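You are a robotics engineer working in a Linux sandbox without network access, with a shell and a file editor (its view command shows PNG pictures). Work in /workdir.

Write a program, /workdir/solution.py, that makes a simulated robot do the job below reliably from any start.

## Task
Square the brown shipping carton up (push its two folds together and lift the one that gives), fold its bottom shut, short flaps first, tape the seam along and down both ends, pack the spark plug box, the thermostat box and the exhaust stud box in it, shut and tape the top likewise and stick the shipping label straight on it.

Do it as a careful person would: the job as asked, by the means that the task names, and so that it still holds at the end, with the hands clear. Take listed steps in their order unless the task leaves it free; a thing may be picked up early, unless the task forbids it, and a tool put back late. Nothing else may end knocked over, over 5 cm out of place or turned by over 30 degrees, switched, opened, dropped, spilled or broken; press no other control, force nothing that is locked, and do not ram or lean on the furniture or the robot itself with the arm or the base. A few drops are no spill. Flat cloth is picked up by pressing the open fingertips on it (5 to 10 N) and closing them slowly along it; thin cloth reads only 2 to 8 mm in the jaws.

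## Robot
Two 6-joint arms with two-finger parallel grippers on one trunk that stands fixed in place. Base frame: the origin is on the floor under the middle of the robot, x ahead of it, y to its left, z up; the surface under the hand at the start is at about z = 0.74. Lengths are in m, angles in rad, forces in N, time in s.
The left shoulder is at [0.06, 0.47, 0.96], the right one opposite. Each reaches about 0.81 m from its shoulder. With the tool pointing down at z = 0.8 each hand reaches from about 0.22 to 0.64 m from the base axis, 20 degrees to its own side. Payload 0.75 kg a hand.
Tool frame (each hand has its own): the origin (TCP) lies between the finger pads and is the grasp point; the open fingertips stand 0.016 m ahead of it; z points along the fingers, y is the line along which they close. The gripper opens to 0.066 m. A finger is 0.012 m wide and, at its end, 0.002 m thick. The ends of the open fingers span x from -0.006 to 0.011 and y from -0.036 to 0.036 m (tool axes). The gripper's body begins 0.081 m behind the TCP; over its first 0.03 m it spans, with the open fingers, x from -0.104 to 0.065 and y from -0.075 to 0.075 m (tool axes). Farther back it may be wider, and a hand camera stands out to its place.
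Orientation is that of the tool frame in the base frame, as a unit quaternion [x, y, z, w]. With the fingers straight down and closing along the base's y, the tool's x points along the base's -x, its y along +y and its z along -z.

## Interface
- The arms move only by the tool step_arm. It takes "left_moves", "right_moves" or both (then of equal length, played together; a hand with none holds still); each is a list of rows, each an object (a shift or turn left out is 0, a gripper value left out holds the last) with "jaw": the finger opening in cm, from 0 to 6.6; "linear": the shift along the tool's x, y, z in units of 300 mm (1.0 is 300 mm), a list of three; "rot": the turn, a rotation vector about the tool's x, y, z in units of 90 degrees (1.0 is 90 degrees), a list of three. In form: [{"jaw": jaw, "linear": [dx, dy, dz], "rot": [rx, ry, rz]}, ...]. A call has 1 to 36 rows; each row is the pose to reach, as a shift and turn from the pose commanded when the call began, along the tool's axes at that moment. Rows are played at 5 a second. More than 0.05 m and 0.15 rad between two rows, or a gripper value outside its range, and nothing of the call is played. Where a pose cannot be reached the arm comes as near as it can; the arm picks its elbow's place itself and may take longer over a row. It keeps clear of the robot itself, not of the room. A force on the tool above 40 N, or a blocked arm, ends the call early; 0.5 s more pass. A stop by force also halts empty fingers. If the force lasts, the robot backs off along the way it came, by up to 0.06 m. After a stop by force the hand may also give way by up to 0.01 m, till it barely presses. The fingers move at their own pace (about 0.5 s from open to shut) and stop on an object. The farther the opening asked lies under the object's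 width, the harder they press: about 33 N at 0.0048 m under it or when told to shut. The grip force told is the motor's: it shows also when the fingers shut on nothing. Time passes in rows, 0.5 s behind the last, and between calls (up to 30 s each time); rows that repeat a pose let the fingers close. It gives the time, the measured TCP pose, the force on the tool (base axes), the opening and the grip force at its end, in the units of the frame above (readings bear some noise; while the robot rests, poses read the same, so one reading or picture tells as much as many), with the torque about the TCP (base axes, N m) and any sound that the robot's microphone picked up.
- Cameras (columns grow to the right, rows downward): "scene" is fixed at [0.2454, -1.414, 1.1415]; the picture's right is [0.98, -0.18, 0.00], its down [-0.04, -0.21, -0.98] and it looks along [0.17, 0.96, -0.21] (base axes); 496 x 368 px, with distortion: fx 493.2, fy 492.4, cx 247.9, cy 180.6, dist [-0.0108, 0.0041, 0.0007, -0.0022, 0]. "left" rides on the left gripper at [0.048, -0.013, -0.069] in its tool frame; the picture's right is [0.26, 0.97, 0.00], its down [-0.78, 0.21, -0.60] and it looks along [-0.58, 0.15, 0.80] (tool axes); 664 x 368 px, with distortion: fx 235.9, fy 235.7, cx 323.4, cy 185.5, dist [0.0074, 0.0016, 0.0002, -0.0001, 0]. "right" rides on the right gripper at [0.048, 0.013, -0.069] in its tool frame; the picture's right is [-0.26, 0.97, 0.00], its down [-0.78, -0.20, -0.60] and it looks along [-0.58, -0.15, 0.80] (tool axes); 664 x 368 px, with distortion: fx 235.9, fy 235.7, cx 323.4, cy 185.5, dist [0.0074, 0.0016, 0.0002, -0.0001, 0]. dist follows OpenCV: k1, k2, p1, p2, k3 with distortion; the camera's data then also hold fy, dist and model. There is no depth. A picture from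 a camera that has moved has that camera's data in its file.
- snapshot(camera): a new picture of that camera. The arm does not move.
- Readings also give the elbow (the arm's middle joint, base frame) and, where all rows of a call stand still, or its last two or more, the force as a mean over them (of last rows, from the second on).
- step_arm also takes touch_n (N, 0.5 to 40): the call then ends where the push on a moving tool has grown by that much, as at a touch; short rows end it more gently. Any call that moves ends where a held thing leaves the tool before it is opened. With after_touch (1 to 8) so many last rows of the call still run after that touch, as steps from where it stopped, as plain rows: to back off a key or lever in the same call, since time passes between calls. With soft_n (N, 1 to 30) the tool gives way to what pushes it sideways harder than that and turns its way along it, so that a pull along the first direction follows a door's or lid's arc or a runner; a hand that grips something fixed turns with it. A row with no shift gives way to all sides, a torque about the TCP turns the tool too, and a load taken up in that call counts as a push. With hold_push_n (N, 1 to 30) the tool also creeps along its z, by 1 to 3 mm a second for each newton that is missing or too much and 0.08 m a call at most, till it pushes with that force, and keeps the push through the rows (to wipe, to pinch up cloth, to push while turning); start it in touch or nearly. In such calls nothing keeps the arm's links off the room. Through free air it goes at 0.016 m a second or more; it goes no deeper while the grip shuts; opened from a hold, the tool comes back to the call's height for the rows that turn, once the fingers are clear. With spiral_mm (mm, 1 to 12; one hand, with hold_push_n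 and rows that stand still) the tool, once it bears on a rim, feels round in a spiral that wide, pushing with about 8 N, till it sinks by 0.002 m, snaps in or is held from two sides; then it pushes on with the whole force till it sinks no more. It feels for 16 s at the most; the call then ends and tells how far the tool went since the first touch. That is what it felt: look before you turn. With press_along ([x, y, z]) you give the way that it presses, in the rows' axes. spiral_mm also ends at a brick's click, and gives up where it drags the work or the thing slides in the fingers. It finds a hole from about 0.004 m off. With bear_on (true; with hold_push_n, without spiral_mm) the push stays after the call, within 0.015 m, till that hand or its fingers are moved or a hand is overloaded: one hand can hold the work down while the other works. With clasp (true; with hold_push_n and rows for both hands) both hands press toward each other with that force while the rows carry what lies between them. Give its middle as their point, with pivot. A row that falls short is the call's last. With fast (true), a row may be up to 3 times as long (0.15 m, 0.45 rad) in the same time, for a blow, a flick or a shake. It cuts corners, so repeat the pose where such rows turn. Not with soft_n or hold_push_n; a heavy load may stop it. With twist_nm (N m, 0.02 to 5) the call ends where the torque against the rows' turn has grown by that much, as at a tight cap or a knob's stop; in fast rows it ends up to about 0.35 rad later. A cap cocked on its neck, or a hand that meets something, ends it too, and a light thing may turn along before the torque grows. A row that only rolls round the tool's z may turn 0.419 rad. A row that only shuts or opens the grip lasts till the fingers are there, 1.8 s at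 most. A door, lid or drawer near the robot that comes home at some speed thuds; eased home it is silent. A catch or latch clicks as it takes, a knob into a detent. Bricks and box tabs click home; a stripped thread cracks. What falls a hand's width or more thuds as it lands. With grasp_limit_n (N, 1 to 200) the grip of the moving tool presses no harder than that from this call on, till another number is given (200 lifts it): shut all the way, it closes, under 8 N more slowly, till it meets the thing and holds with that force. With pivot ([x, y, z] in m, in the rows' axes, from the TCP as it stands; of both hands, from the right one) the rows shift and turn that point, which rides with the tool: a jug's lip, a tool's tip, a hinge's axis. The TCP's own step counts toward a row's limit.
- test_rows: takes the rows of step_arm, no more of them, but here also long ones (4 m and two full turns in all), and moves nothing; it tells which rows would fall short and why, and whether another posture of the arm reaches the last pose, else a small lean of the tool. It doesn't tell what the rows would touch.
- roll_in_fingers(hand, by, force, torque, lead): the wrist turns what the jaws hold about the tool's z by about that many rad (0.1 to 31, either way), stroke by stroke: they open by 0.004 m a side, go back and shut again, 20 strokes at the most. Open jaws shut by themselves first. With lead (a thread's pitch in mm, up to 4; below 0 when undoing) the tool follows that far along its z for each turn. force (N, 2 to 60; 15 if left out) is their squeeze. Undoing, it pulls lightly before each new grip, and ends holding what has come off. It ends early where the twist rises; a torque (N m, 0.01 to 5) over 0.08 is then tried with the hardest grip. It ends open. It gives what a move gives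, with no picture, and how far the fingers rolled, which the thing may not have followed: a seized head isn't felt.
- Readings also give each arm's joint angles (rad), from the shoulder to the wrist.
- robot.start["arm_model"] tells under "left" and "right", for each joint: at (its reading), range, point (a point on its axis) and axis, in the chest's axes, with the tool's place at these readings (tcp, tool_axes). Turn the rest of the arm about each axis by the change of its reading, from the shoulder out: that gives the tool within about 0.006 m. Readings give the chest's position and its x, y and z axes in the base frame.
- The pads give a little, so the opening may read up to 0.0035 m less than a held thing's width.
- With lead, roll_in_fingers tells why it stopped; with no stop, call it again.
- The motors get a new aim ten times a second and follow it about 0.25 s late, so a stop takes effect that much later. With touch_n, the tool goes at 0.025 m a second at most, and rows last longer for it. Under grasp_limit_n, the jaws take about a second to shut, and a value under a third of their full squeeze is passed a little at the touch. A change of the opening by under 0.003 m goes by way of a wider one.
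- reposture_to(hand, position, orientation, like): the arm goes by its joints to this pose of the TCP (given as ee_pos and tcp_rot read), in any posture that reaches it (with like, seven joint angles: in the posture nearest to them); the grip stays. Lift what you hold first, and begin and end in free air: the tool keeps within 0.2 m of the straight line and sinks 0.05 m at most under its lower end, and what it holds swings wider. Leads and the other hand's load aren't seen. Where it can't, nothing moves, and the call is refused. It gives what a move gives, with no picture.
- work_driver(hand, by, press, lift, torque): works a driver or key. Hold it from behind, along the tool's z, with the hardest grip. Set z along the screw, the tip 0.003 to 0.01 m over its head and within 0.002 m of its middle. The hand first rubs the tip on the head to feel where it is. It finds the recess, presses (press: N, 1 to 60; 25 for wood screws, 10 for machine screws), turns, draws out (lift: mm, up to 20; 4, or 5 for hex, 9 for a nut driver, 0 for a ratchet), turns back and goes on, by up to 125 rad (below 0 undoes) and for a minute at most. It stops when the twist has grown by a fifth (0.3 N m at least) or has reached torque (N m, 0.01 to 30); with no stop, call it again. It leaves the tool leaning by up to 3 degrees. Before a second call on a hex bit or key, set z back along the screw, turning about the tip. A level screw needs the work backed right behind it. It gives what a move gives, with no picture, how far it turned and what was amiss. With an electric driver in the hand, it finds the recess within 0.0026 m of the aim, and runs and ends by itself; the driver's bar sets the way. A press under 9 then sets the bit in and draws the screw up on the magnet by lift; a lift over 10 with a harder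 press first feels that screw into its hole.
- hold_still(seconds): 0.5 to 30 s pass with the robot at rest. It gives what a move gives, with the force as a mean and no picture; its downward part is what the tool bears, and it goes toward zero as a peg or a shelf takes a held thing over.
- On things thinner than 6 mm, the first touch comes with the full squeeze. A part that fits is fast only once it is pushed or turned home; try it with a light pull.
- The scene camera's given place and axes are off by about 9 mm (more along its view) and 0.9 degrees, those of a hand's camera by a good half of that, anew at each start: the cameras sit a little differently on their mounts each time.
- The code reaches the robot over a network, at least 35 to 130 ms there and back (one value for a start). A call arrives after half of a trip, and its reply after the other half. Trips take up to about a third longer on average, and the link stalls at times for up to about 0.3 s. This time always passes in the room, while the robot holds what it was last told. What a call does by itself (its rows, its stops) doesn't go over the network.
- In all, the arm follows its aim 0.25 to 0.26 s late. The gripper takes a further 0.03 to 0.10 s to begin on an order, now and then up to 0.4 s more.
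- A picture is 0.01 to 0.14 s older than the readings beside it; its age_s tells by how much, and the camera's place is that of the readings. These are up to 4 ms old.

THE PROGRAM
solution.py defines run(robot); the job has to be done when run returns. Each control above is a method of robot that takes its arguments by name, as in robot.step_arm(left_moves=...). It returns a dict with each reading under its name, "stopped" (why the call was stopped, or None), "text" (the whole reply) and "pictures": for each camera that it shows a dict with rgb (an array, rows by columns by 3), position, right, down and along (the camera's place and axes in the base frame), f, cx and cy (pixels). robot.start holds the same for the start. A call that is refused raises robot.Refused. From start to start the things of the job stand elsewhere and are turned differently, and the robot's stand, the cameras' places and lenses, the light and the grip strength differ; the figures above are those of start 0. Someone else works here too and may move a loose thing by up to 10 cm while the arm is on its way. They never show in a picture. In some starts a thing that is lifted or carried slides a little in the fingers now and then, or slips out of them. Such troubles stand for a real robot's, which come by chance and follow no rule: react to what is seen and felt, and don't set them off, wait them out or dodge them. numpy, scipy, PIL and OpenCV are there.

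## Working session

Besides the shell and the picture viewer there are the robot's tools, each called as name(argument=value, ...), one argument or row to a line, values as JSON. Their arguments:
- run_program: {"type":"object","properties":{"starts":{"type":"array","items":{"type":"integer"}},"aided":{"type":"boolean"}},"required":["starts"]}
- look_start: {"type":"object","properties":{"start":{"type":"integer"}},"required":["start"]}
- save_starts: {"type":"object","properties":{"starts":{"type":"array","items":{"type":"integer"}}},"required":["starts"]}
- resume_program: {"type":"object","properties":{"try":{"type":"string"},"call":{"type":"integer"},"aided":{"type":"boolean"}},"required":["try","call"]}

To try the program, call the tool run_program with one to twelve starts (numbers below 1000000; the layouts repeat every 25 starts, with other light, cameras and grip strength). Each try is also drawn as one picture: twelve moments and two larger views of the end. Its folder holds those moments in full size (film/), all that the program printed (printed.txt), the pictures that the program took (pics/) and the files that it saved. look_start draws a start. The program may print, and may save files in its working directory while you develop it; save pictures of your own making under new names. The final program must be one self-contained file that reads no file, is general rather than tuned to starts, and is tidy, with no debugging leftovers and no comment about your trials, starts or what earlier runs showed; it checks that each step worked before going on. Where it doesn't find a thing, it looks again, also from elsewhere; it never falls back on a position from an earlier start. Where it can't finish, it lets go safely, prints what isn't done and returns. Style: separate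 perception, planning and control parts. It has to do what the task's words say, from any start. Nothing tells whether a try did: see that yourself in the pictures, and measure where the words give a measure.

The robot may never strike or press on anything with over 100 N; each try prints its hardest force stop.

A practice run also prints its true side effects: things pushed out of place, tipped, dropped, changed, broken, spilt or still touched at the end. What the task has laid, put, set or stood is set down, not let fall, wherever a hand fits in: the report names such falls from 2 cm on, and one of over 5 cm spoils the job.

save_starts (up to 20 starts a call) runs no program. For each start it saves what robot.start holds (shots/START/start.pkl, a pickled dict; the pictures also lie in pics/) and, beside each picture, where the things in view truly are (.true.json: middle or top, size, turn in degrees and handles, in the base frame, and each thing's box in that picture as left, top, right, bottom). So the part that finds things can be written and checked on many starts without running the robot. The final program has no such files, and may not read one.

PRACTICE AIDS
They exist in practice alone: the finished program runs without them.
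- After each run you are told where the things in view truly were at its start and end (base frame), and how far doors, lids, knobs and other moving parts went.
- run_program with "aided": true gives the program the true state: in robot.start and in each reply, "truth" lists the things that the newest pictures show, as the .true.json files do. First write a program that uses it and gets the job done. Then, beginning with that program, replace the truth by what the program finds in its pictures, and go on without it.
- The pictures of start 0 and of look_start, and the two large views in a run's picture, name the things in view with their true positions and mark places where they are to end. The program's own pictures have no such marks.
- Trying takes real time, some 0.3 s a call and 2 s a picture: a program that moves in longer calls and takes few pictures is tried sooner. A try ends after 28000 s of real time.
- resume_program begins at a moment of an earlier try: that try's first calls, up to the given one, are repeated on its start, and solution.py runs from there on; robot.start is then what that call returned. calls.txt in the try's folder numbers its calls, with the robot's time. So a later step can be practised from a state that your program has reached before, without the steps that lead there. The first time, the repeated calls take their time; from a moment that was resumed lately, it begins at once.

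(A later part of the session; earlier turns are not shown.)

```bash
cd /workdir && cat dev/harness.py dev/truth.py dev/exp.py dev/dry.py dev/lib.py show.py
```

```text
# ---- development harness ----
import pickle, os, builtins, traceback, sys, time, types
np.set_printoptions(precision=4, suppress=True, linewidth=220)
_out = open('out.txt', 'a')
class Spy:
    def __init__(s, robot):
        s._r = robot; s.start = robot.start; s.Refused = robot.Refused; s.n = 0; s.log = []; s.last = robot.start; s.T = {}; s.t = robot.start.get('time_s', 0)
        s.upd(robot.start)
    def upd(s, r):
        for x in r.get('truth', []): s.T[x['name'].replace('brown shipping ', '').replace('carton ', '')] = dict(x, n=s.n)
    def __getattr__(s, name):
        def call(**k):
            r = getattr(s._r, name)(**k); s.n += 1; s.upd(r)
            if 'time_s' in r: s.last = r; s.t = r['time_s']
            for key, v in r.items():
                if key not in s.start and key not in ('taken', 'stops so far', 'truth') and 'allow a turn' not in key and 'mean' not in key: note('!!', key, v)
            e = dict(n=s.n, kind=name, r=r, state={k: v for k, v in s.last.items() if k not in ('truth', 'pictures', 'text')}, args=k)
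            if JOB: e['aim'] = {a.name: a.joints for a in JOB.arms}; e['errors'] = {a.name: a.chain.errors.copy() for a in JOB.arms}; e['white'] = {a.name: a.chain.white for a in JOB.arms}
            s.log.append(e)
            return r
        return call
JOB = SPY = None
def note(*a): builtins.print('[%d %.0fs]' % (SPY.n, SPY.t), *a, file=_out, flush=True)
def scene(): JOB.control.play(); SPY.snapshot(camera='scene')
def st(tag, *arms):
    for a in arms or JOB.arms:
        note(tag, a.name[0], 'tip', a.pose(FINGERTIP).round(3), 'err', ((a.pose.p - a.aim.p) * 1e3).round(1), 'F', a.force, 'w', a.opening)
def angles(tag=''):
    T = {k: v for k, v in SPY.T.items() if v['n'] == SPY.n}
    c = T.get('carton', {})
    note(tag, c.get('centre'), c.get('yaw'), c.get('tilt'), ' '.join('%s=%.0f' % (''.join(w[0] for w in k.split()), v['now']) for k, v in sorted(T.items(), key=lambda i: i[0].split()[1:]) if 'now' in v))
class _P(pickle.Pickler):
    def persistent_id(s, o):
        if o is SPY: return 'spy'
        if isinstance(o, (type, types.FunctionType)) and globals().get(o.__name__) is o and o.__module__ == Pose.__module__: return 'g:' + o.__name__
class _U(pickle.Unpickler):
    def persistent_load(s, i): return SPY if i == 'spy' else globals()[i[2:]]
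def checkpoint(name):
    JOB.control.play()
    if SPY.log and SPY.log[-1]['kind'] == 'snapshot': SPY.hold_still(seconds=0.5)
    with open('ck_%s.pkl' % name, 'wb') as f: _P(f).dump((JOB, SPY.n, SPY.T))
    note('CHECKPOINT', name); builtins.print('ck', name, SPY.n)
def run(robot):
    global JOB, SPY
    SPY = Spy(robot); stages = list(STAGES)
    if robot.start.get('time_s', 1) > 0:
        JOB, SPY.n, SPY.T = _U(open('/workdir/runs/%s/ck_%s.pkl' % RESUME, 'rb')).load()
        if RESUME[1] in stages: stages = stages[stages.index(RESUME[1]) + 1:]
    else: JOB = Job(SPY)
    try:
        for name in stages:
            t = time.process_time()
            (getattr(JOB, name) if hasattr(JOB, name) else lambda: globals()[name](JOB))()
            note('cpu', round(time.process_time() - t, 1)); checkpoint(name)
    except Exception:
        note(''.join(l+'\n' for l in traceback.format_exc().split('\n') if l.strip(' ~^'))); builtins.print(traceback.format_exc()[-150:])
        for c in ('scene', 'left', 'right'): SPY.snapshot(camera=c)
    finally:
        pickle.dump(SPY.log, open('log.pkl', 'wb'))
WN=['front','right','back','left']
def true_carton(T=None):
    T=T or SPY.T
    n=max(v.get('n',0) for k,v in T.items() if 'now' in v)
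    w=max((T[k] for k in('right wall','left wall','back wall') if k in T),key=lambda v:v.get('n',0))
    sk=(180-w['now'] if 'back' in w['name'] else w['now'])*DEG
    fl=[[T.get(f'{s} {e} flap',{'now':0})['now']*DEG for s in WN] for e in('bottom','top')]
    K=Carton(Pose(),sk,fl);names=['carton','right wall','back wall','left wall']+[f'{s} {e} flap' for e in('bottom','top') for s in WN]
    A,B=[],[]
    for i,(nm,b) in enumerate(zip(names,K.panels())):
        if nm in T and T[nm].get('n',0)==n:
            A.append(b.pose.p);B.append(T[nm]['centre'])
            if i>3:A.append(K.flap(i%4,i//4-1).p);B.append(T[nm]['pivot'])
            elif i:A.append(K.wall(i)((-(WIDTH if i%2 else LENGTH)/2,0,0)));B.append(T[nm]['pivot'])
    A,B=np.array(A),np.array(B);U,_,V=np.linalg.svd((B-B.mean(0)).T@(A-A.mean(0)));R=U@np.diag([1,1,np.linalg.det(U@V)])@V
    K.pose=Pose(B.mean(0)-R@A.mean(0),R);K.err=np.abs(K.pose(A)-B).max();return K
def wall():
    return SPY.T['right wall']['now'] if SPY.T['right wall']['n']>=SPY.T['left wall']['n'] else SPY.T['left wall']['now']
def sq4(J):
    c=J.control;L,R=J.arms;C=J.calibration.carton;az=C.yaw;K=vec(-.001,0,.016)
    def right(p,dip=62):
        RR=pointing(az+np.pi,dip*DEG);return Pose(C(p)-RR@K,RR)
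    def left(p,dip=64):
        RL=pointing(az,dip*DEG);return Pose(C(p)-RL@K,RL)
    def rep(t):note(t,[(C.local(a.pose(K))*1e3).round(1) for a in J.arms],[(a.force@C.R).round() for a in J.arms],'dip',[round(np.arcsin(-a.pose.R[2,2])/DEG) for a in J.arms],wall(),SPY.T['back wall']['centre'][2],SPY.T['carton']['centre'][2])
    H=FLAT_HALF
    c.travel({L:Swing(left((-H-.06,0,.1))),R:Swing(right((H+.012,0,.12),74))},jaws={L:0.06,R:0.06})
    c.travel({R:right((H+.012,0,.015),74)},BRISK,within=.0015)
    c.queue({R:right((H+.012,0,.006),74)},CREEP)
    c.move({R:right((H-.04,0,.006),74)},SLOW)
    b=SPY.T['back wall']['centre'];C=Pose((b[0],b[1],TABLE),C.R)@Pose((-.075,0,0));J.C=C
    c.travel({L:left((-H-.012,0,.015)),R:right((H+.014,0,.015))},BRISK,within=.001)
    c.move({L:left((-H-.010,0,.001)),R:right((H+.014,0,.001))},CREEP);rep('table')
    zl,zr=[C.local(a.pose(K))[2] for a in J.arms];zr+=.003
    c.move({L:left((-H-.002,0,zl-.0005))},CREEP)
    c.travel({R:right((H+.007,0,zr))},CREEP,within=.0007);rep('ready')
    c.move({R:right((H-.004,0,zr))},CREEP);rep('touch');c.look(L);c.look(R)
    for d,z in ((10,2),(15,5),(20,8),(25,10)):
        c.move({R:right((H-d*1e-3,0,zr+z*1e-3))},CREEP);rep(d)
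        if wall()>4:break
    if wall()<=4:raise Failure('shut')
    piv=vec(FLAT_HALF-WIDTH,0,BOARD)
    def arc(a):
        return right(piv+WIDTH*vec(np.cos(a),0,np.sin(a))+vec(np.interp(a/DEG,[6,30,60,90],[-d*1e-3,-.008,-.003,0]),0,np.interp(a/DEG,[6,30,60],[-.001,-.003,-.008])),np.interp(a/DEG,[6,60],[62,45]))
    A=vec(6,12,20,30,45,60,75,90)*DEG
    for a,b in zip(A,A[1:]):
        c.move({R:lambda s:arc(a+s*(b-a)),L:left((-H-.002,0,zl+np.interp(b/DEG,[6,45],[-.0005,.002])),np.interp(b/DEG,[6,45],[64,47]))},SLOW);rep('arc %.0f'%(b/DEG))
    scene()
    def back():
        for b in range(80,10,-10):
            c.move({R:lambda s:arc((b+10-10*s)*DEG)},SLOW);rep('back %d'%b)
            if wall()>b+8:return b
        return b
    b=back()
    scene();SPY.hold_still(seconds=5);angles()
    c.move({R:lambda s:arc((b+s*(90-b))*DEG)},SLOW);angles('again');SPY.hold_still(seconds=15);angles()
    b=back()
    c.move({R:lambda s:arc((b+s*(90-b))*DEG)},SLOW);angles('again');c.look(L);c.look(R);scene()
def gunrep(t):
    R=JOB.right;g=SPY.T['red tape gun'];P=R.pose@GRIP.inverse()
    note(t,'fresh' if g['n']==SPY.n else 'old','c',(P.local(g['centre'])*1e3).round(),'h',(P.local(g['handles'][0])*1e3).round(),g['yaw'],g['tilt'],'w',R.opening,'F',R.force,'dq',((R.reading-R.goal)*1e3).round())
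    for k,v in SPY.T.items():
        if 'tape' in k and k!='red tape gun' and v['n']==SPY.n:note(v)
GRIP=tips_at(vec(-.19,.035,-.022),pointing(0,90*DEG))
def gunpick(J):
    c=J.control;L,R=J.arms;G=on_table(.404,-.486,10*DEG,.029)@Pose((.1425,-.053,0));J.G=G
    c.travel({R:Swing(G@GRIP+.1*EZ)},jaws={R:.045})
    c.travel({R:G@GRIP},SLOW,within=.001);gunrep('at');c.look(R)
    c.grip({R:0});gunrep('shut')
    c.move({R:R.aim+.02*EZ},CREEP);gunrep('2cm')
    c.move({R:R.aim+.15*EZ},SLOW);scene();c.look(R);gunrep('up');SPY.hold_still(seconds=4);gunrep('later')
def gunlay(J):
    c=J.control;L,R=J.arms;S=on_table(.42,-.17,0,.0122)
    def gun(x,z,lean):return S@Pose((x,0,z),axes(-EY,-EZ)@rot_z(lean*DEG))@GRIP
    c.queue({R:R.aim+.12*EZ});c.travel({R:Swing(gun(.08,.06,20))},BRISK,within=.002);scene();gunrep('vertical')
    c.travel({L:Swing(tips_at(vec(.42,-.03,.79),pointing(-85*DEG,45*DEG)))});c.look(L)
    c.move({L:tips_at(vec(.42,-.06,.746),pointing(-85*DEG,45*DEG))},SLOW);st('',L)
    for z in(.025,.012,.005):c.move({R:gun(.08,z,20)},CREEP);gunrep(z)
    scene();c.look(L)
    for x in(.07,.05,.02,-.02,-.06):c.move({R:gun(x,.005,20)},CREEP);gunrep(x);angles()
    scene();c.look(L);gunrep('')
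    for z in(.02,.04,.07):c.move({R:gun(x,z,20)},CREEP);gunrep(z)
    scene();c.look(L);gunrep('');angles()
import os,sys,pickle
os.makedirs('/tmp/dry',exist_ok=True);os.chdir('/tmp/dry');open('out.txt','w')
G={'__name__':'sol'};exec(compile(open('/workdir/solution.py').read(),'/workdir/solution.py','exec'),G)
import numpy as np
d,ck=G['RESUME'];L=pickle.load(open(f'/workdir/runs/{d}/log.pkl','rb'))
class Fake:
    Refused=RuntimeError
    start=dict(L[-1]['state'],pictures={})
    t=1.
    def step_arm(s,**k):
        r=dict(s.start);s.t+=0.6+0.2*len(k.get('left_moves',[]));r['time_s']=s.t;r['stopped']=None
        for a in G['JOB'].arms:
            r[a.name+'_joint angles']=list(np.insert(a.goal,2,0));r[a.name+'_gripper_width']=max(a.jaw,float(os.environ.get('W',0.003)))
        return r
    hold_still=step_arm
    def snapshot(s,camera):
        for e in L[::-1]:
            if camera in e['r']['pictures']:return e['r']
        return dict(pictures=pickle.load(open('/workdir/shots/0/start.pkl','rb'))['pictures'])
G['run'](Fake());o=open('out.txt').read();o=''.join(l+'\n' for l in o.split('\n') if 'text taken' not in l and l);print(o[o.index('Traceback'):][-900:] if 'Traceback' in o else o[-int(os.environ.get('N',40)):])
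if os.environ.get('Q'):
    for e in G['SPY'].log:
        if e['kind']=='step_arm':print(e['n'],*[np.degrees(q).round().astype(int) for q in e['aim'].values()])
import pickle,glob,sys,os,time
sys.path.insert(0,'/workdir')
from mont import mont
exec(compile(''.join(open(f).read() for f in sorted(glob.glob('/workdir/src/*.py'))),'/workdir/solution.py','exec'))
np.set_printoptions(precision=4,suppress=True,linewidth=220)
def note(*a):print(*a)
START=pickle.load(open('/workdir/shots/0/start.pkl','rb'))
CH={h:Chain(h,START) for h in('left','right')};LC,RC=CH['left'],CH['right']
def rundir(d):return sorted(glob.glob(f'/workdir/runs/{d}*'))[0] if not os.path.isdir(f'/workdir/runs/{d}') else f'/workdir/runs/{d}'
def load(d):return pickle.load(open(rundir(d)+'/log.pkl','rb'))
def truth(r):return {x['name'].replace('brown shipping ','').replace('carton ',''):x for x in r.get('truth',[])}
class Fixed:
    white=None;name='scene'
    def __init__(s,p):
        U,_,V=np.linalg.svd(np.c_[p['right'],p['down'],p['along']]);s.P=Pose(p['position'],U@V);s.white=vec(0.03,-.15)
    def camera(s,r,e=None):return s.P
def views(d,scene=False):
    L=load(d);ch={h:Chain(h,START) for h in CH};o=[];T={}
    for h in ch:ch[h].errors=L[-1]['errors'][h];ch[h].white=L[-1]['white'][h]
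    for e in L:
        T={**T,**{k:dict(x,n=e['n']) for k,x in truth(e['r']).items()}}
        for h,p in e['r']['pictures'].items():
            if h=='scene' and not scene:continue
            v=View(p,Fixed(p),None) if h=='scene' else View(p,ch[h],six(e['state'][h+'_joint angles']))
            v.n=e['n'];v.T=T;v.state=e['state'];v.raw=p['rgb'];v.chains=ch;o.append(v)
    return o
def img(v,s=1,g=.8):return cv2.resize((255*(v.raw[...,::-1]/255.)**g).astype(np.uint8),None,fx=s,fy=s,interpolation=cv2.INTER_CUBIC)
def draw(im,v,P,col=(0,0,255),closed=True,pose=None):
    s=im.shape[1]/v.size[0];cv2.polylines(im,[np.round(np.clip((v.project(P,pose)+.5)*s-.5,-1e4,1e4)*16).astype(np.int32)],closed,col,1,cv2.LINE_AA,4)
def drawblock(im,v,b,col=(0,0,255)):
    c=b.corners
    for f in([0,1,3,2],[4,5,7,6],[0,1,5,4],[2,3,7,6]):draw(im,v,c[f],col)
exec(open('/workdir/dev/truth.py').read())
def feas(ch,poses):
    o=[]
    for b in(1,-1):
        Q=[ch.solve(p,b) for p in poses]
        if any(q is None for q in Q):o.append('%d: fail %s'%(b,''.join('x' if q is None else '.' for q in Q)));continue
        Q=np.array(Q);sp=[np.linalg.norm(ch.links(q)[1]-ch.shoulder) for q in Q]
        o.append('%d: span %.2f-%.2f '%(b,min(sp),max(sp))+' '.join('%d..%d'%(a,c) for a,c in zip(Q.min(0)[3:]/DEG,Q.max(0)[3:]/DEG))+' jump %d'%(np.abs(np.diff(Q,axis=0)).max()/DEG if len(Q)>1 else 0))
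    return ' | '.join(o)
import sys,glob,os,re,cv2,numpy as np
from mont import mont
# show.py [run|-] [regex of pics] [cols] [scale] ; prints out.txt if first arg ends with '+'
a=sys.argv[1:]+[None]*5
d=a[0].rstrip('+') if a[0] else '-'
d=sorted(glob.glob('runs/*'))[-1] if d in('-','') else sorted(glob.glob('runs/'+d+'*'))[0]
if a[0] and a[0].endswith('+'):print(d);print(''.join(l[:230].rstrip('\n')+'\n' for l in open(d+'/out.txt')))
fs=[f for f in sorted(glob.glob(d+'/pics/*.png')+glob.glob(d+'/film/*.png')) if re.search(a[1] or 'pics',f)]
if a[4]:fs=eval('fs['+a[4]+']')
ims=[]
for f in fs:
    im=cv2.imread(f);im=(255*(im/255.)**.8).astype(np.uint8);cv2.putText(im,os.path.basename(f)[:-4],(3,16),0,.6,(0,0,255),2);ims.append(im)
if ims:mont(ims,'v/a.png',int(a[2] or 4),float(a[3] or .7))
print(len(ims),'pics');os.system('date +%T')
```

```bash
cd /workdir && cat src/c_view.py src/d_calib.py src/e_things.py; ls runs; cat mont.py; cat tab.py
```

```text
# =============================================================================
# Perception: pictures, colours and edges
# =============================================================================

# Log colour ratios (red/green, blue/green) beside the table's: hue, its tolerance, least and most strength.
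COLOURS = {"card": (-52, 17, 0.17, 0.43), "tape": (-55, 16, 0.47, 1.6), "red": (-2, 16, 0.45, 2.0),
           "yellow": (-84, 10, 0.55, 2.5), "green": (-155, 22, 0.3, 2.0), "blue": (134, 14, 0.42, 2.0)}


def square(size):
    return np.ones((size, size), np.uint8)


def opened(mask, size):
    return cv2.morphologyEx(mask.astype(np.uint8), cv2.MORPH_OPEN, square(size)) > 0


def closed(mask, size):
    return cv2.morphologyEx(mask.astype(np.uint8), cv2.MORPH_CLOSE, square(size)) > 0


def grown(mask, size):
    return cv2.dilate(mask.astype(np.uint8), square(size)) > 0


def sample(image, pixels):
    """Interpolated values at pixels (..., 2); 0 outside the picture."""
    grid = np.clip(pixels, -9, 9999).astype(np.float32).reshape(len(pixels), -1, 2)
    values = cv2.remap(np.asarray(image, np.float32), grid, None, cv2.INTER_LINEAR)
    return values.reshape(pixels.shape[:-1] + image.shape[2:])


class View:
    """A hand camera's picture with the joint readings that place it."""

    def __init__(self, picture, chain, reading):
        self.chain, self.reading = chain, reading
        self.rgb = cv2.GaussianBlur(picture["rgb"].astype(np.float32), (0, 0), 0.7)
        self.focal = vec(picture["f"], picture.get("fy", picture["f"]))
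        self.centre = vec(picture["cx"], picture["cy"])
        self.dist = np.array(picture.get("dist", np.zeros(5)), float)
        self.size = vec(*self.rgb.shape[1::-1])
        self.log = np.log(self.rgb + 6)
        if chain.white is None:
            chain.white = self._table_colour()

    @property
    def pose(self):
        return self.chain.camera(self.reading)

    def project(self, points, pose=None):
        X = (pose or self.pose).local(points)
        depth = np.maximum(X[..., 2], 1e-3)
        x, y = np.clip(X[..., 0] / depth, -30, 30), np.clip(X[..., 1] / depth, -30, 30)
        k1, k2, p1, p2, _ = self.dist
        r = np.minimum(x * x + y * y, 4.0)
        gain = 1 + k1 * r + k2 * r * r + 2 * p1 * y + 2 * p2 * x
        return np.stack([x * gain + p2 * r, y * gain + p1 * r], -1) * self.focal + self.centre

    def rays(self, pixels):
        K = np.array([[self.focal[0], 0, self.centre[0]], [0, self.focal[1], self.centre[1]], [0, 0, 1]])
        flat = cv2.undistortPoints(np.array(pixels, float).reshape(-1, 1, 2), K, self.dist)[:, 0]
        return np.column_stack([flat, np.ones(len(flat))]) @ self.pose.R.T

    def on_plane(self, pixels, point, normal=EZ):
        rays, eye = self.rays(pixels), self.pose.p
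        return eye + rays * ((point - eye) @ normal / (rays @ normal))[:, None]

    def shows(self, pixels, border=3):
        return ((pixels > border) & (pixels < self.size - 1 - border)).all(-1)

    def _table_colour(self):
        """The colour ratios of the bright surface straight below the camera."""
        x, y = np.meshgrid(np.arange(0.3, 0.62, 0.005), self.pose.p[1] + np.arange(-0.35, 0.35, 0.005))
        pixels = self.project(np.stack([x, y, 0 * x + TABLE], -1))
        values = sample(self.log, pixels)[self.shows(pixels)]
        low, high = np.percentile(values[:, 1], [75, 95])
        red, green, blue = values[(values[:, 1] >= low) & (values[:, 1] <= high)].T
        return vec(np.median(red - green), np.median(blue - green))

    def chroma(self):
        ratios = self.log[..., [0, 2]] - self.log[..., [1]] - self.chain.white.astype(np.float32)
        return cv2.GaussianBlur(ratios, (0, 0), 0.8)

    def mask(self, colour):
        hue, tolerance, least, most = COLOURS[colour]
        a, b = np.moveaxis(self.chroma(), -1, 0)
        strength = np.hypot(a, b)
        return ((np.abs(wrap(np.arctan2(b, a) - hue * DEG)) < tolerance * DEG) & (strength > least)
                & (strength < most) & (self.rgb.max(2) > 45))

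    def robot_mask(self):
        """Wide, dark and colourless patches: the robot's own parts."""
        grey = np.linalg.norm(cv2.GaussianBlur(self.chroma(), (0, 0), 1.5) - vec(-0.04, 0.12), axis=2) < 0.17
        dark = opened(grey & (self.rgb[..., 1] < 0.42 * np.percentile(self.rgb[..., 1], 90)), 7)
        return grown(dark, 7)

    def normals(self, points, tangents, pose=None):
        """Pixels of edge points and the unit normals to the right of the edges' run."""
        pixels = self.project(points, pose)
        run = self.project(points + 1e-3 * tangents, pose) - pixels
        run /= np.linalg.norm(run, axis=1, keepdims=True) + 1e-9
        return pixels, np.column_stack([run[:, 1], -run[:, 0]])


def edge_points(segments, spacing):
    """Points along segments, with the segments' directions."""
    points, tangents = [], []
    for a, b in np.array(segments, float):
        count = max(2, int(np.linalg.norm(b - a) / spacing))
        points.append(a + np.outer((np.arange(count) + 0.5) / count, b - a))
        tangents.append(np.tile(unit(b - a), (count, 1)))
    return np.vstack(points), np.vstack(tangents)


def find_steps(image, pixels, normals, reach):
    """Along each normal, the place within reach where the image rises most, and that rise."""
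    spans = (2, 4) if reach < 8 else (4, 8, 12)
    offsets = np.arange(-reach - 3, reach + 3.1, 0.25)
    profile = sample(image, pixels[:, None] + normals[:, None] * offsets[:, None])
    end = len(offsets) - 12
    rise = np.mean([profile[:, 12 + k:end + k] - profile[:, 12 - k:end - k] for k in spans], 0)
    best = (rise * (1 - 0.25 * np.abs(offsets[12:end]) / reach)).argmax(1)
    return pixels + normals * offsets[12 + best][:, None], rise[np.arange(len(best)), best]


def robust_fit(misfit, start, expected, spread, scale):
    """Parameters that minimise a misfit with outliers, each held near its expected value."""
    def residuals(x):
        e = misfit(x) / scale
        return np.concatenate([np.sign(e) * np.sqrt(np.log1p(e * e)) * 0.5, (x - expected) / spread])
    return least_squares(residuals, start, x_scale=spread, max_nfev=12).x


class TopView:
    """Pictures laid onto a level plane, as a map whose rows run along x and columns along y."""

    def __init__(self, height, cell=0.004, x=(0.1, 0.9), y=(-0.9, 0.7)):
        self.cell = cell
        gx, gy = np.meshgrid(np.arange(*x, cell), np.arange(*y, cell), indexing="ij")
        self.points = np.stack([gx, gy, 0 * gx + TABLE + height], -1)

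    def votes(self, views, mask_of):
        """+1 where the views that see a cell all show the mask there, -1 where none does, 0 unseen."""
        total, seen = 0.0, 0.0
        for view in views:
            pixels = view.project(self.points)
            clear = sample(~view.robot_mask(), pixels)
            total = total + clear * (2 * sample(mask_of(view), pixels) - 1)
            seen = seen + clear
        return (total / np.maximum(seen, 1)).astype(np.float32)

    def best(self, votes, weight_of, radius, yaws):
        """The place where a pattern, given as a weight of its own x and y, fits best, and the fit (to 1)."""
        cells = int(radius / self.cell)
        dx, dy = np.mgrid[-cells:cells + 1, -cells:cells + 1] * self.cell
        found = []
        for yaw in yaws:
            c, s = np.cos(yaw), np.sin(yaw)
            pattern = weight_of(c * dx + s * dy, c * dy - s * dx).astype(np.float32)
            fit = cv2.filter2D(votes, -1, pattern / np.abs(pattern).sum(), borderType=cv2.BORDER_CONSTANT)
            at = np.unravel_index(fit.argmax(), fit.shape)
            found.append((float(fit[at]), *self.points[at][:2], yaw))
        fit, *place = max(found)
        return vec(*place), fit


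def framed(x, y, half_x, half_y, rim):
    """Weight 1 in a rectangle and -1 in a rim round it."""
    inner = (np.abs(x) < half_x) & (np.abs(y) < half_y)
    return 2.0 * inner - ((np.abs(x) < half_x + rim) & (np.abs(y) < half_y + rim))


# =============================================================================
# Perception: the flat carton, and the arms' calibration on it
# =============================================================================
# The flat carton's frame: origin in its middle on the table, x from the low fold to the raised one.

FLAT_HALF = (LENGTH + WIDTH) / 2
FLAT_TOP = 2 * BOARD + WIDTH * np.sin(2 * DEG)
ERROR_SPREAD = np.concatenate([vec(0.7, 0.4, 0.4, 2, 2, 3) * DEG, [0.004, 0.004, 0.006], [0.005] * 3])


def flat_outline():
    """Edge points of the flat carton's upper layer, their directions, and which of them line a slot."""
    low, high, crease = -FLAT_HALF, FLAT_HALF, WIDTH - FLAT_HALF
    short, long = SHORT_CREASE + FLAP, LONG_CREASE + FLAP
    runs = [[(low + 0.001, 0), (low + 0.001, 0.045)], [(high - 0.001, 0.049), (high - 0.001, 0)],
            [(low + SLOT, 0.05), (low + SLOT, short), (crease - SLOT, short), (crease - SLOT, 0.056)],
            [(crease + SLOT, 0.056), (crease + SLOT, long), (high - SLOT, long), (high - SLOT, 0.054)]]
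    runs += [[(x, -y) for x, y in run[::-1]] for run in runs]
    runs = [[(x, y, np.interp(x, [low, crease], [2 * BOARD, FLAT_TOP])) for x, y in run] for run in runs]
    points, tangents = edge_points([pair for run in runs for pair in zip(run, run[1:])], 0.007)
    return points, tangents, (np.abs(points[:, 0] - crease) < 0.004) & (np.abs(tangents[:, 1]) > 0.9)


def finger_outline():
    """Edge points of the open fingers that the hand's camera sees against the room, in the tool frame."""
    sides = [[(-0.0186, 0.0368, -0.039), (-0.0017, 0.0328, 0.014)], [(0.0004, 0.0327, 0.016), (0.007, 0.0327, 0.016)]]
    sides += [[(x, -y, z) for x, y, z in side[::-1]] for side in sides]
    parts = [edge_points([side], spacing) for side, spacing in zip(sides, [0.003, 0.0008] * 2)]
    return np.vstack([p for p, _ in parts]), np.vstack([t for _, t in parts])


def find_flat_carton(views):
    """The flat carton's rough x, y and yaw, or None."""
    top = TopView(0.01, cell=0.005)
    place, fit = top.best(top.votes(views, lambda view: view.mask("card")),
                          lambda x, y: framed(x, y, FLAT_HALF, 0.125, 0.025), 0.26, np.arange(-180, 0, 3) * DEG)
    return place if fit > 0.55 else None


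class Matches:
    """Model points with the edges found for them in one view."""

    def __init__(self, view, points, pixels, normals):
        self.view, self.points, self.pixels, self.normals = view, points, pixels, normals

    def misfit(self, camera):
        """Distances in pixels, for a camera pose given in the points' frame."""
        return ((self.view.project(self.points, camera) - self.pixels) * self.normals).sum(1)


def match_flat_carton(view, carton):
    """Follow the flat carton's outline in one view, from a rough pose; None if too little of it shows."""
    points, tangents, slot = flat_outline()
    camera = carton.inverse() @ view.pose
    card, hidden = view.mask("card"), view.robot_mask()
    x, y = np.meshgrid(np.arange(-0.21, 0.211, 0.01), np.arange(-0.15, 0.151, 0.01))
    grid, weight = np.stack([x, y, 0 * x + 0.01], -1), framed(x, y, FLAT_HALF, 0.125, 1)
    votes = cv2.blur((2.0 * card - 1).astype(np.float32) * ~hidden, (5, 5))
    tries = [Pose((dx, dy, 0), rot_z(turn)) @ camera for dx in np.arange(-0.04, 0.041, 0.008)
             for dy in np.arange(-0.04, 0.041, 0.008) for turn in np.arange(-8, 9, 4) * DEG]
    camera = max(tries, key=lambda c: (sample(votes, view.project(grid, c)) * weight).sum())
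    inside = view.project(grid[weight > 0], camera)
    inside = inside[sample(card, inside) > 0.9]
    if len(inside) < 300:
        return None
    colour = np.median(sample(view.rgb, inside), 0)
    unlike = np.minimum(np.linalg.norm(view.rgb - colour, axis=2) / np.linalg.norm(colour), 0.4)
    for reach in (20, 12, 7, 4, 3):
        pixels, normals = view.normals(points, tangents, camera)
        pixels, rise = find_steps(unlike, pixels, normals, reach)
        good = (rise > 0.08) & view.shows(pixels, 5) & (sample(hidden, pixels) == 0) & (~slot | (reach < 5))
        found = Matches(view, points[good], pixels[good], normals[good])
        e = robust_fit(lambda e: found.misfit(Pose(e[:3], rot(e[3:])) @ camera), np.zeros(6), 0,
                       vec(0.01, 0.01, 0.005, 0.02, 0.02, 0.03), max(0.5, reach / 6))
        camera = Pose(e[:3], rot(e[3:])) @ camera
    return found if (np.abs(found.misfit(camera)) < 1).sum() > 75 else None


def match_fingers(views):
    """Find the open fingers' outline, which is all that stays dark in these views of one camera."""
    view, chain = views[0], views[0].chain
    points, tangents = finger_outline()
    bright = np.mean([v.rgb[..., 1] for v in views], 0)
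    shifts = np.mgrid[-15:16:1.5, -12:13:1.5, -21:22:1.5].reshape(3, -1).T * 1e-3
    nominal = CAMERA_MOUNT[chain.name]
    _, normals = view.normals(points, tangents, nominal)
    pixels, level = view.project(points - shifts[:, None], nominal), np.log(bright + 20)
    contrast = (sample(level, pixels + 3 * normals) - sample(level, pixels - 3 * normals)) * view.shows(pixels, 5)
    errors = np.concatenate([np.zeros(6), shifts[contrast.sum(1).argmax()], np.zeros(3)])
    for reach in (6, 3):
        pixels, normals = view.normals(points, tangents, chain.mount(errors))
        pixels, rise = find_steps(bright, pixels, normals, reach)
        good = (rise > 5) & view.shows(pixels, 7)
        found = Matches(view, points[good], pixels[good], normals[good])
        errors = robust_fit(lambda e: found.misfit(chain.mount(e)), errors, 0, ERROR_SPREAD, 0.5)
    return found


class Calibration:
    """Fits both arms' joint and camera errors, and the flat carton's places, to all outlines seen."""

    def __init__(self, chains):
        self.chains = chains
        self.places = []
        self.outlines = []
        self.fingers = []

    @property
    def carton(self):
        return on_table(*self.places[-1])

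    def add(self, view):
        found = match_flat_carton(view, self.carton)
        if found:
            self.outlines.append((found, len(self.places) - 1))
        return bool(found)

    def solve(self):
        """Update errors and places; gives for each outline the share of its points that fit."""
        def misfits(x):
            errors = {chain: x[12 * i:12 * i + 12] for i, chain in enumerate(self.chains)}
            cartons = [on_table(*place).inverse() for place in x[24:].reshape(-1, 3)]
            return ([m.misfit(cartons[k] @ m.view.chain.camera(m.view.reading, errors[m.view.chain]))
                     for m, k in self.outlines]
                    + [m.misfit(m.view.chain.mount(errors[m.view.chain])) for m in self.fingers])

        x = np.concatenate([chain.errors for chain in self.chains] + self.places)
        expected = np.concatenate([np.zeros(24)] + self.places)
        spread = np.concatenate([ERROR_SPREAD] * 2 + [vec(0.05, 0.05, 0.2)] * len(self.places))
        for scale in (6.0, 1.5, 0.8):
            x = robust_fit(lambda x: np.concatenate(misfits(x)), x, expected, spread, scale)
        for i, chain in enumerate(self.chains):
            chain.errors = x[12 * i:12 * i + 12]
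        self.places = list(x[24:].reshape(-1, 3))
        return np.array([np.mean(np.abs(e) < 1.5) for e in misfits(x)[:len(self.outlines)]])


# =============================================================================
# Perception: the goods
# =============================================================================

GOODS = {"spark plug box": ("yellow", vec(0.048, 0.092, 0.04)), "thermostat box": ("green", vec(0.056, 0.07, 0.04)),
         "exhaust stud box": ("blue", vec(0.045, 0.075, 0.03))}
COMPASS = np.array([direction(a)[:2] for a in np.arange(0, 360, 10) * DEG])


def standing(place, size):
    return Block(on_table(*place, size[2] / 2), size)


class Silhouette:
    """How far a convex patch extends in each direction of a picture, where nothing cuts it off."""

    def __init__(self, view, mask, hidden):
        self.view, self.camera = view, view.pose
        pixels = cv2.convexHull(cv2.findNonZero(mask.astype(np.uint8)))[:, 0].astype(float)
        ends = pixels[(pixels @ COMPASS.T).argmax(0)]
        self.extent = (ends * COMPASS).sum(1)
        self.whole = view.shows(ends, 2) & (sample(hidden, ends) == 0)
        self.middle = ends.mean(0)

    def misfit(self, points):
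        beyond = (self.view.project(points, self.camera) @ COMPASS.T).max(0) - self.extent
        return np.where(self.whole, beyond, np.minimum(beyond, 0))


def patch(view, mask, height, span, least):
    """The largest piece of a mask that lies on the table, with the pieces within span of it; None if small."""
    count, labels, stats, middles = cv2.connectedComponentsWithStats(opened(mask, 3).astype(np.uint8))
    if count < 2:
        return None
    places = view.on_plane(middles[1:], (TABLE + height) * EZ)
    depth = view.pose.local(places)[:, 2]
    area = stats[1:, cv2.CC_STAT_AREA] * (depth / view.focal[0]) ** 2
    area *= (depth > 0) & (depth < 0.7) & (places[:, 0] > 0.12) & (places[:, 0] < 0.9)
    near = (np.linalg.norm(places - places[area.argmax()], axis=1) < span) & (area > 0.08 * area.max())
    return np.isin(labels, 1 + np.flatnonzero(near)) if area[near].sum() > least else None


def fit_silhouettes(silhouettes, points_at, starts):
    """The x, y and yaw at which a convex thing fills its silhouettes best, and the mean misfit in pixels."""
    def misfit(place):
        return np.concatenate([s.misfit(points_at(place)) for s in silhouettes])
    fits = [least_squares(misfit, start, loss="soft_l1", x_scale=(0.01, 0.01, 0.2), max_nfev=15) for start in starts]
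    best = min(fits, key=lambda fit: fit.cost)
    return best.x, np.abs(best.fun).sum() / max(1, sum(s.whole.sum() for s in silhouettes))


def find_goods(name, views):
    """One of the small boxes as a Block, on whichever face it lies, or None."""
    colour, size = GOODS[name]
    silhouettes = []
    for view in views:
        mask = patch(view, view.mask(colour), size[2] * 0.7, size[1], 0.0008)
        if mask is not None:
            others = np.any([view.mask(c) for c in COLOURS if c != colour], 0)
            silhouettes.append(Silhouette(view, mask, grown(view.robot_mask() | opened(others, 5), 7)))
    silhouettes = [s for s in silhouettes if s.whole.mean() > 0.6]
    if not silhouettes:
        return None
    x, y, _ = np.median([s.view.on_plane([s.middle], (TABLE + 0.02) * EZ)[0] for s in silhouettes], 0)
    found = []
    for handicap, lying in ((0, size), (0.25, size[[2, 1, 0]]), (0.25, size[[2, 0, 1]])):
        place, misfit = fit_silhouettes(silhouettes, lambda place: standing(place, lying).corners,
                                        [(x, y, yaw) for yaw in np.arange(4) * 45 * DEG])
        found.append((misfit + handicap, standing(place, lying)))
    misfit, block = min(found, key=lambda f: f[0])
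    block.misfit = misfit, len(silhouettes)
    return block if misfit < 2.5 else None

003_start10
004_start16
004_start20
004_start7
005_start17
006_start14
007_start14
008_start14
009_start14
010_start14
011_start14
012_start14
013_start14
014_start14
015_start14
016_start14
017_start14
import sys,cv2,numpy as np
def mont(files,out,cols=3,scale=1.0,crop=None,label=True):
    ims=[]
    for f in files:
        im=cv2.imread(f) if isinstance(f,str) else f
        if crop: im=im[crop[1]:crop[3],crop[0]:crop[2]]
        im=cv2.resize(im,None,fx=scale,fy=scale,interpolation=cv2.INTER_CUBIC if scale>1 else cv2.INTER_AREA)
        if label and isinstance(f,str): cv2.putText(im,f[-34:],(3,12),cv2.FONT_HERSHEY_SIMPLEX,0.4,(0,0,255),1)
        ims.append(im)
    h=max(i.shape[0] for i in ims);w=max(i.shape[1] for i in ims)
    rows=(len(ims)+cols-1)//cols
    M=np.zeros((rows*h,cols*w,3),np.uint8)
    for k,i in enumerate(ims): M[k//cols*h:k//cols*h+i.shape[0],k%cols*w:k%cols*w+i.shape[1]]=i
    cv2.imwrite(out,M)
if __name__=='__main__':
    mont(sys.argv[4:],sys.argv[1],int(sys.argv[2]),float(sys.argv[3]))
import pickle,json,numpy as np
def truth(i):
    d={}
    for c in ['scene','right','left']:
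        t=json.load(open(f'shots/{i}/pics/000_{c}.true.json'))
        for k,v in t.items():
            if isinstance(v,list):
                for x in v: d[x['name'].replace('brown shipping ','')]=x
    return d
if __name__=='__main__':
  names=set()
  for i in range(25):
    s=pickle.load(open(f'shots/{i}/start.pkl','rb')); d=truth(i); names|=set(d)
    def f(n):
        if n not in d: return '-'
        x=d[n]; return '%.2f,%.2f,%d'%(x['centre'][0],x['centre'][1],x.get('yaw',0))
    print(i,'C',f('carton'),'F',f('label feeder'),'|',f('spark plug box'),f('thermostat box'),f('exhaust stud box'),'sc',np.round(s['pictures']['scene']['position'],2),'f',s['pictures']['left']['f'])
  print(names)
  for i in range(25):
    d=truth(i)
    for n in d:
        if 'tape' in n or 'gun' in n: print(i,d[n])
  print(set(str((n,truth(i)[n]['size'])) for i in range(25) for n in truth(i) if 'size' in truth(i)[n]))
```

View /workdir/start0/pics/000_scene.png

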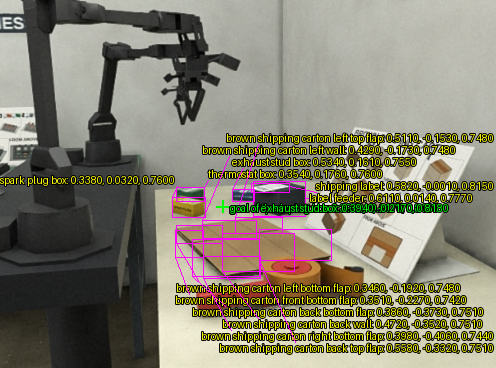

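```bash
cd /workdir && ls runs/010* runs/017* runs/017*/pics runs/017*/film shots/14 shots/14/pics && cat shots/14/pics/*scene*.true.json | head -c 6000
```

```text
runs/010_start14:
calls.txt
ck_sq4.pkl
film
film.png
log.pkl
out.txt
pics
printed.txt
solution.py

runs/017_start14:
calls.txt
ck_gunlay.pkl
ck_gunpick.pkl
film
film.png
log.pkl
out.txt
pics
printed.txt
solution.py

runs/017_start14/film:
00_54s.png
01_62s.png
02_74s.png
03_74s.png
04_86s.png
05_88s.png
06_99s.png
07_99s.png
08_104s.png
09_110s.png
10_116s.png
11_117s.png

runs/017_start14/pics:
049_right.json
049_right.png
054_scene.json
054_scene.png
055_right.json
055_right.png
061_scene.json
061_scene.png
063_left.json
063_left.png
070_scene.json
070_scene.png
071_left.json
071_left.png
078_scene.json
078_scene.png
079_left.json
079_left.png
084_scene.json
084_scene.png
085_left.json
085_left.png

shots/14:
pics
start.pkl

shots/14/pics:
000_left.json
000_left.png
000_left.true.json
000_right.json
000_right.png
000_right.true.json
000_scene.json
000_scene.png
000_scene.true.json
{"time_s": 0.0, "things": [{"name": "brown shipping carton", "centre": [0.38, -0.102, 0.742], "size": [0.22, 0.101, 0.004], "yaw": -72.0, "tilt": 0, "foot_top_z": [0.74, 0.743]}, {"name": "spark plug box", "centre": [0.412, 0.134, 0.76], "size": [0.048, 0.092, 0.04], "yaw": -172.0, "tilt": 0, "foot_top_z": [0.74, 0.78], "box": [150, 177, 190, 209]}, {"name": "brown shipping carton inside", "top": [0.338, -0.117, 0.818], "size": [0.208, 0.138], "yaw": -72.0}, {"name": "thermostat box", "centre": [0.337, 0.244, 0.76], "size": [0.056, 0.07, 0.04], "yaw": -13.0, "tilt": 0, "foot_top_z": [0.74, 0.78], "box": [109, 171, 136, 198]}, {"name": "exhaust stud box", "centre": [0.561, 0.061, 0.755], "size": [0.045, 0.075, 0.03], "yaw": 36.0,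 "tilt": 0, "foot_top_z": [0.74, 0.77], "box": [226, 182, 264, 206]}, {"name": "shipping label", "centre": [0.55, 0.197, 0.815], "size": [0.064, 0.1, 0.0], "yaw": -88.0, "tilt": 0, "foot_top_z": [0.814, 0.816], "box": [190, 149, 238, 161]}, {"name": "brown shipping carton left wall", "centre": [0.369, -0.069, 0.748], "moves": "turns", "axis": [-0.95, -0.32, 0.0], "pivot": [0.393, -0.14, 0.749], "now": 2.0, "shut_open": [90.0, 0.0], "box": [141, 218, 234, 256]}, {"name": "brown shipping carton left bottom flap", "centre": [0.288, -0.096, 0.748], "handles": [[0.268, -0.128, 0.749]], "moves": "turns", "axis": [0.32, -0.95, 0.03], "pivot": [0.324, -0.084, 0.748], "now": 0.0, "shut_open": [90.0, 0.0], "box": [107, 233, 194, 272]}, {"name": "brown shipping carton front bottom flap", "centre": [0.296, -0.131, 0.742], "handles": [[0.256, -0.106, 0.742]], "moves": "turns", "axis": [-0.32, 0.95, 0.0], "pivot": [0.332, -0.118, 0.742], "now": 0.0, "shut_open": [90.0, 0.0], "box": [105, 248, 190, 294]}, {"name": "brown shipping carton left top flap", "centre": [0.449, -0.042, 0.748], "handles": [[0.478, -0.033, 0.748]], "moves": "turns", "axis": [-0.32, 0.95, -0.03], "pivot": [0.413, -0.054, 0.748], "now": 0.0, "shut_open": [90.0, 0.0], "box": [181, 208, 260, 237]}, {"name": "brown shipping carton front top flap", "centre": [0.464, -0.074, 0.742], "handles": [[0.492, -0.065, 0.742]], "moves": "turns", "axis": [0.32, -0.95, 0.0], "pivot": [0.428, -0.086, 0.742], "now": 0.0, "shut_open": [90.0, 0.0]}, {"name": "brown shipping carton back wall", "centre": [0.427, -0.245, 0.751], "moves": "turns", "axis": [-0.95, -0.32, 0.0], "pivot": [0.462, -0.349, 0.749], "now": 178.0, "shut_open": [90.0, 0.0], "box": [193, 237, 340, 308]}, {"name": "brown shipping carton back bottom flap", "centre":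 [0.343, -0.273, 0.751], "handles": [[0.326, -0.316, 0.751]], "moves": "turns", "axis": [0.32, -0.95, 0.0], "pivot": [0.379, -0.261, 0.751], "now": 0.0, "shut_open": [90.0, 0.0], "box": [158, 257, 297, 331]}, {"name": "brown shipping carton back top flap", "centre": [0.512, -0.216, 0.751], "handles": [[0.54, -0.207, 0.751]], "moves": "turns", "axis": [-0.32, 0.95, 0.0], "pivot": [0.475, -0.229, 0.751], "now": 0.0, "shut_open": [90.0, 0.0], "box": [237, 225, 363, 279]}, {"name": "brown shipping carton right wall", "centre": [0.439, -0.278, 0.744], "moves": "turns", "axis": [-0.95, -0.32, 0.0], "pivot": [0.415, -0.207, 0.743], "now": 2.0, "shut_open": [90.0, 0.0], "box": [299, 282, 338, 309]}, {"name": "brown shipping carton right bottom flap", "centre": [0.358, -0.305, 0.744], "handles": [[0.322, -0.291, 0.744]], "moves": "turns", "axis": [-0.32, 0.95, -0.03], "pivot": [0.394, -0.293, 0.744], "now": -0.0, "shut_open": [90.0, 0.0], "box": [190, 293, 299, 333]}]}
```

```bash
cd /workdir && ls v; python3 show.py 017 'pics' 3 0.9
```

```text
a.png
b.png
c.png
cal.pkl
d.png
e.png
22:25:18
11 pics
```

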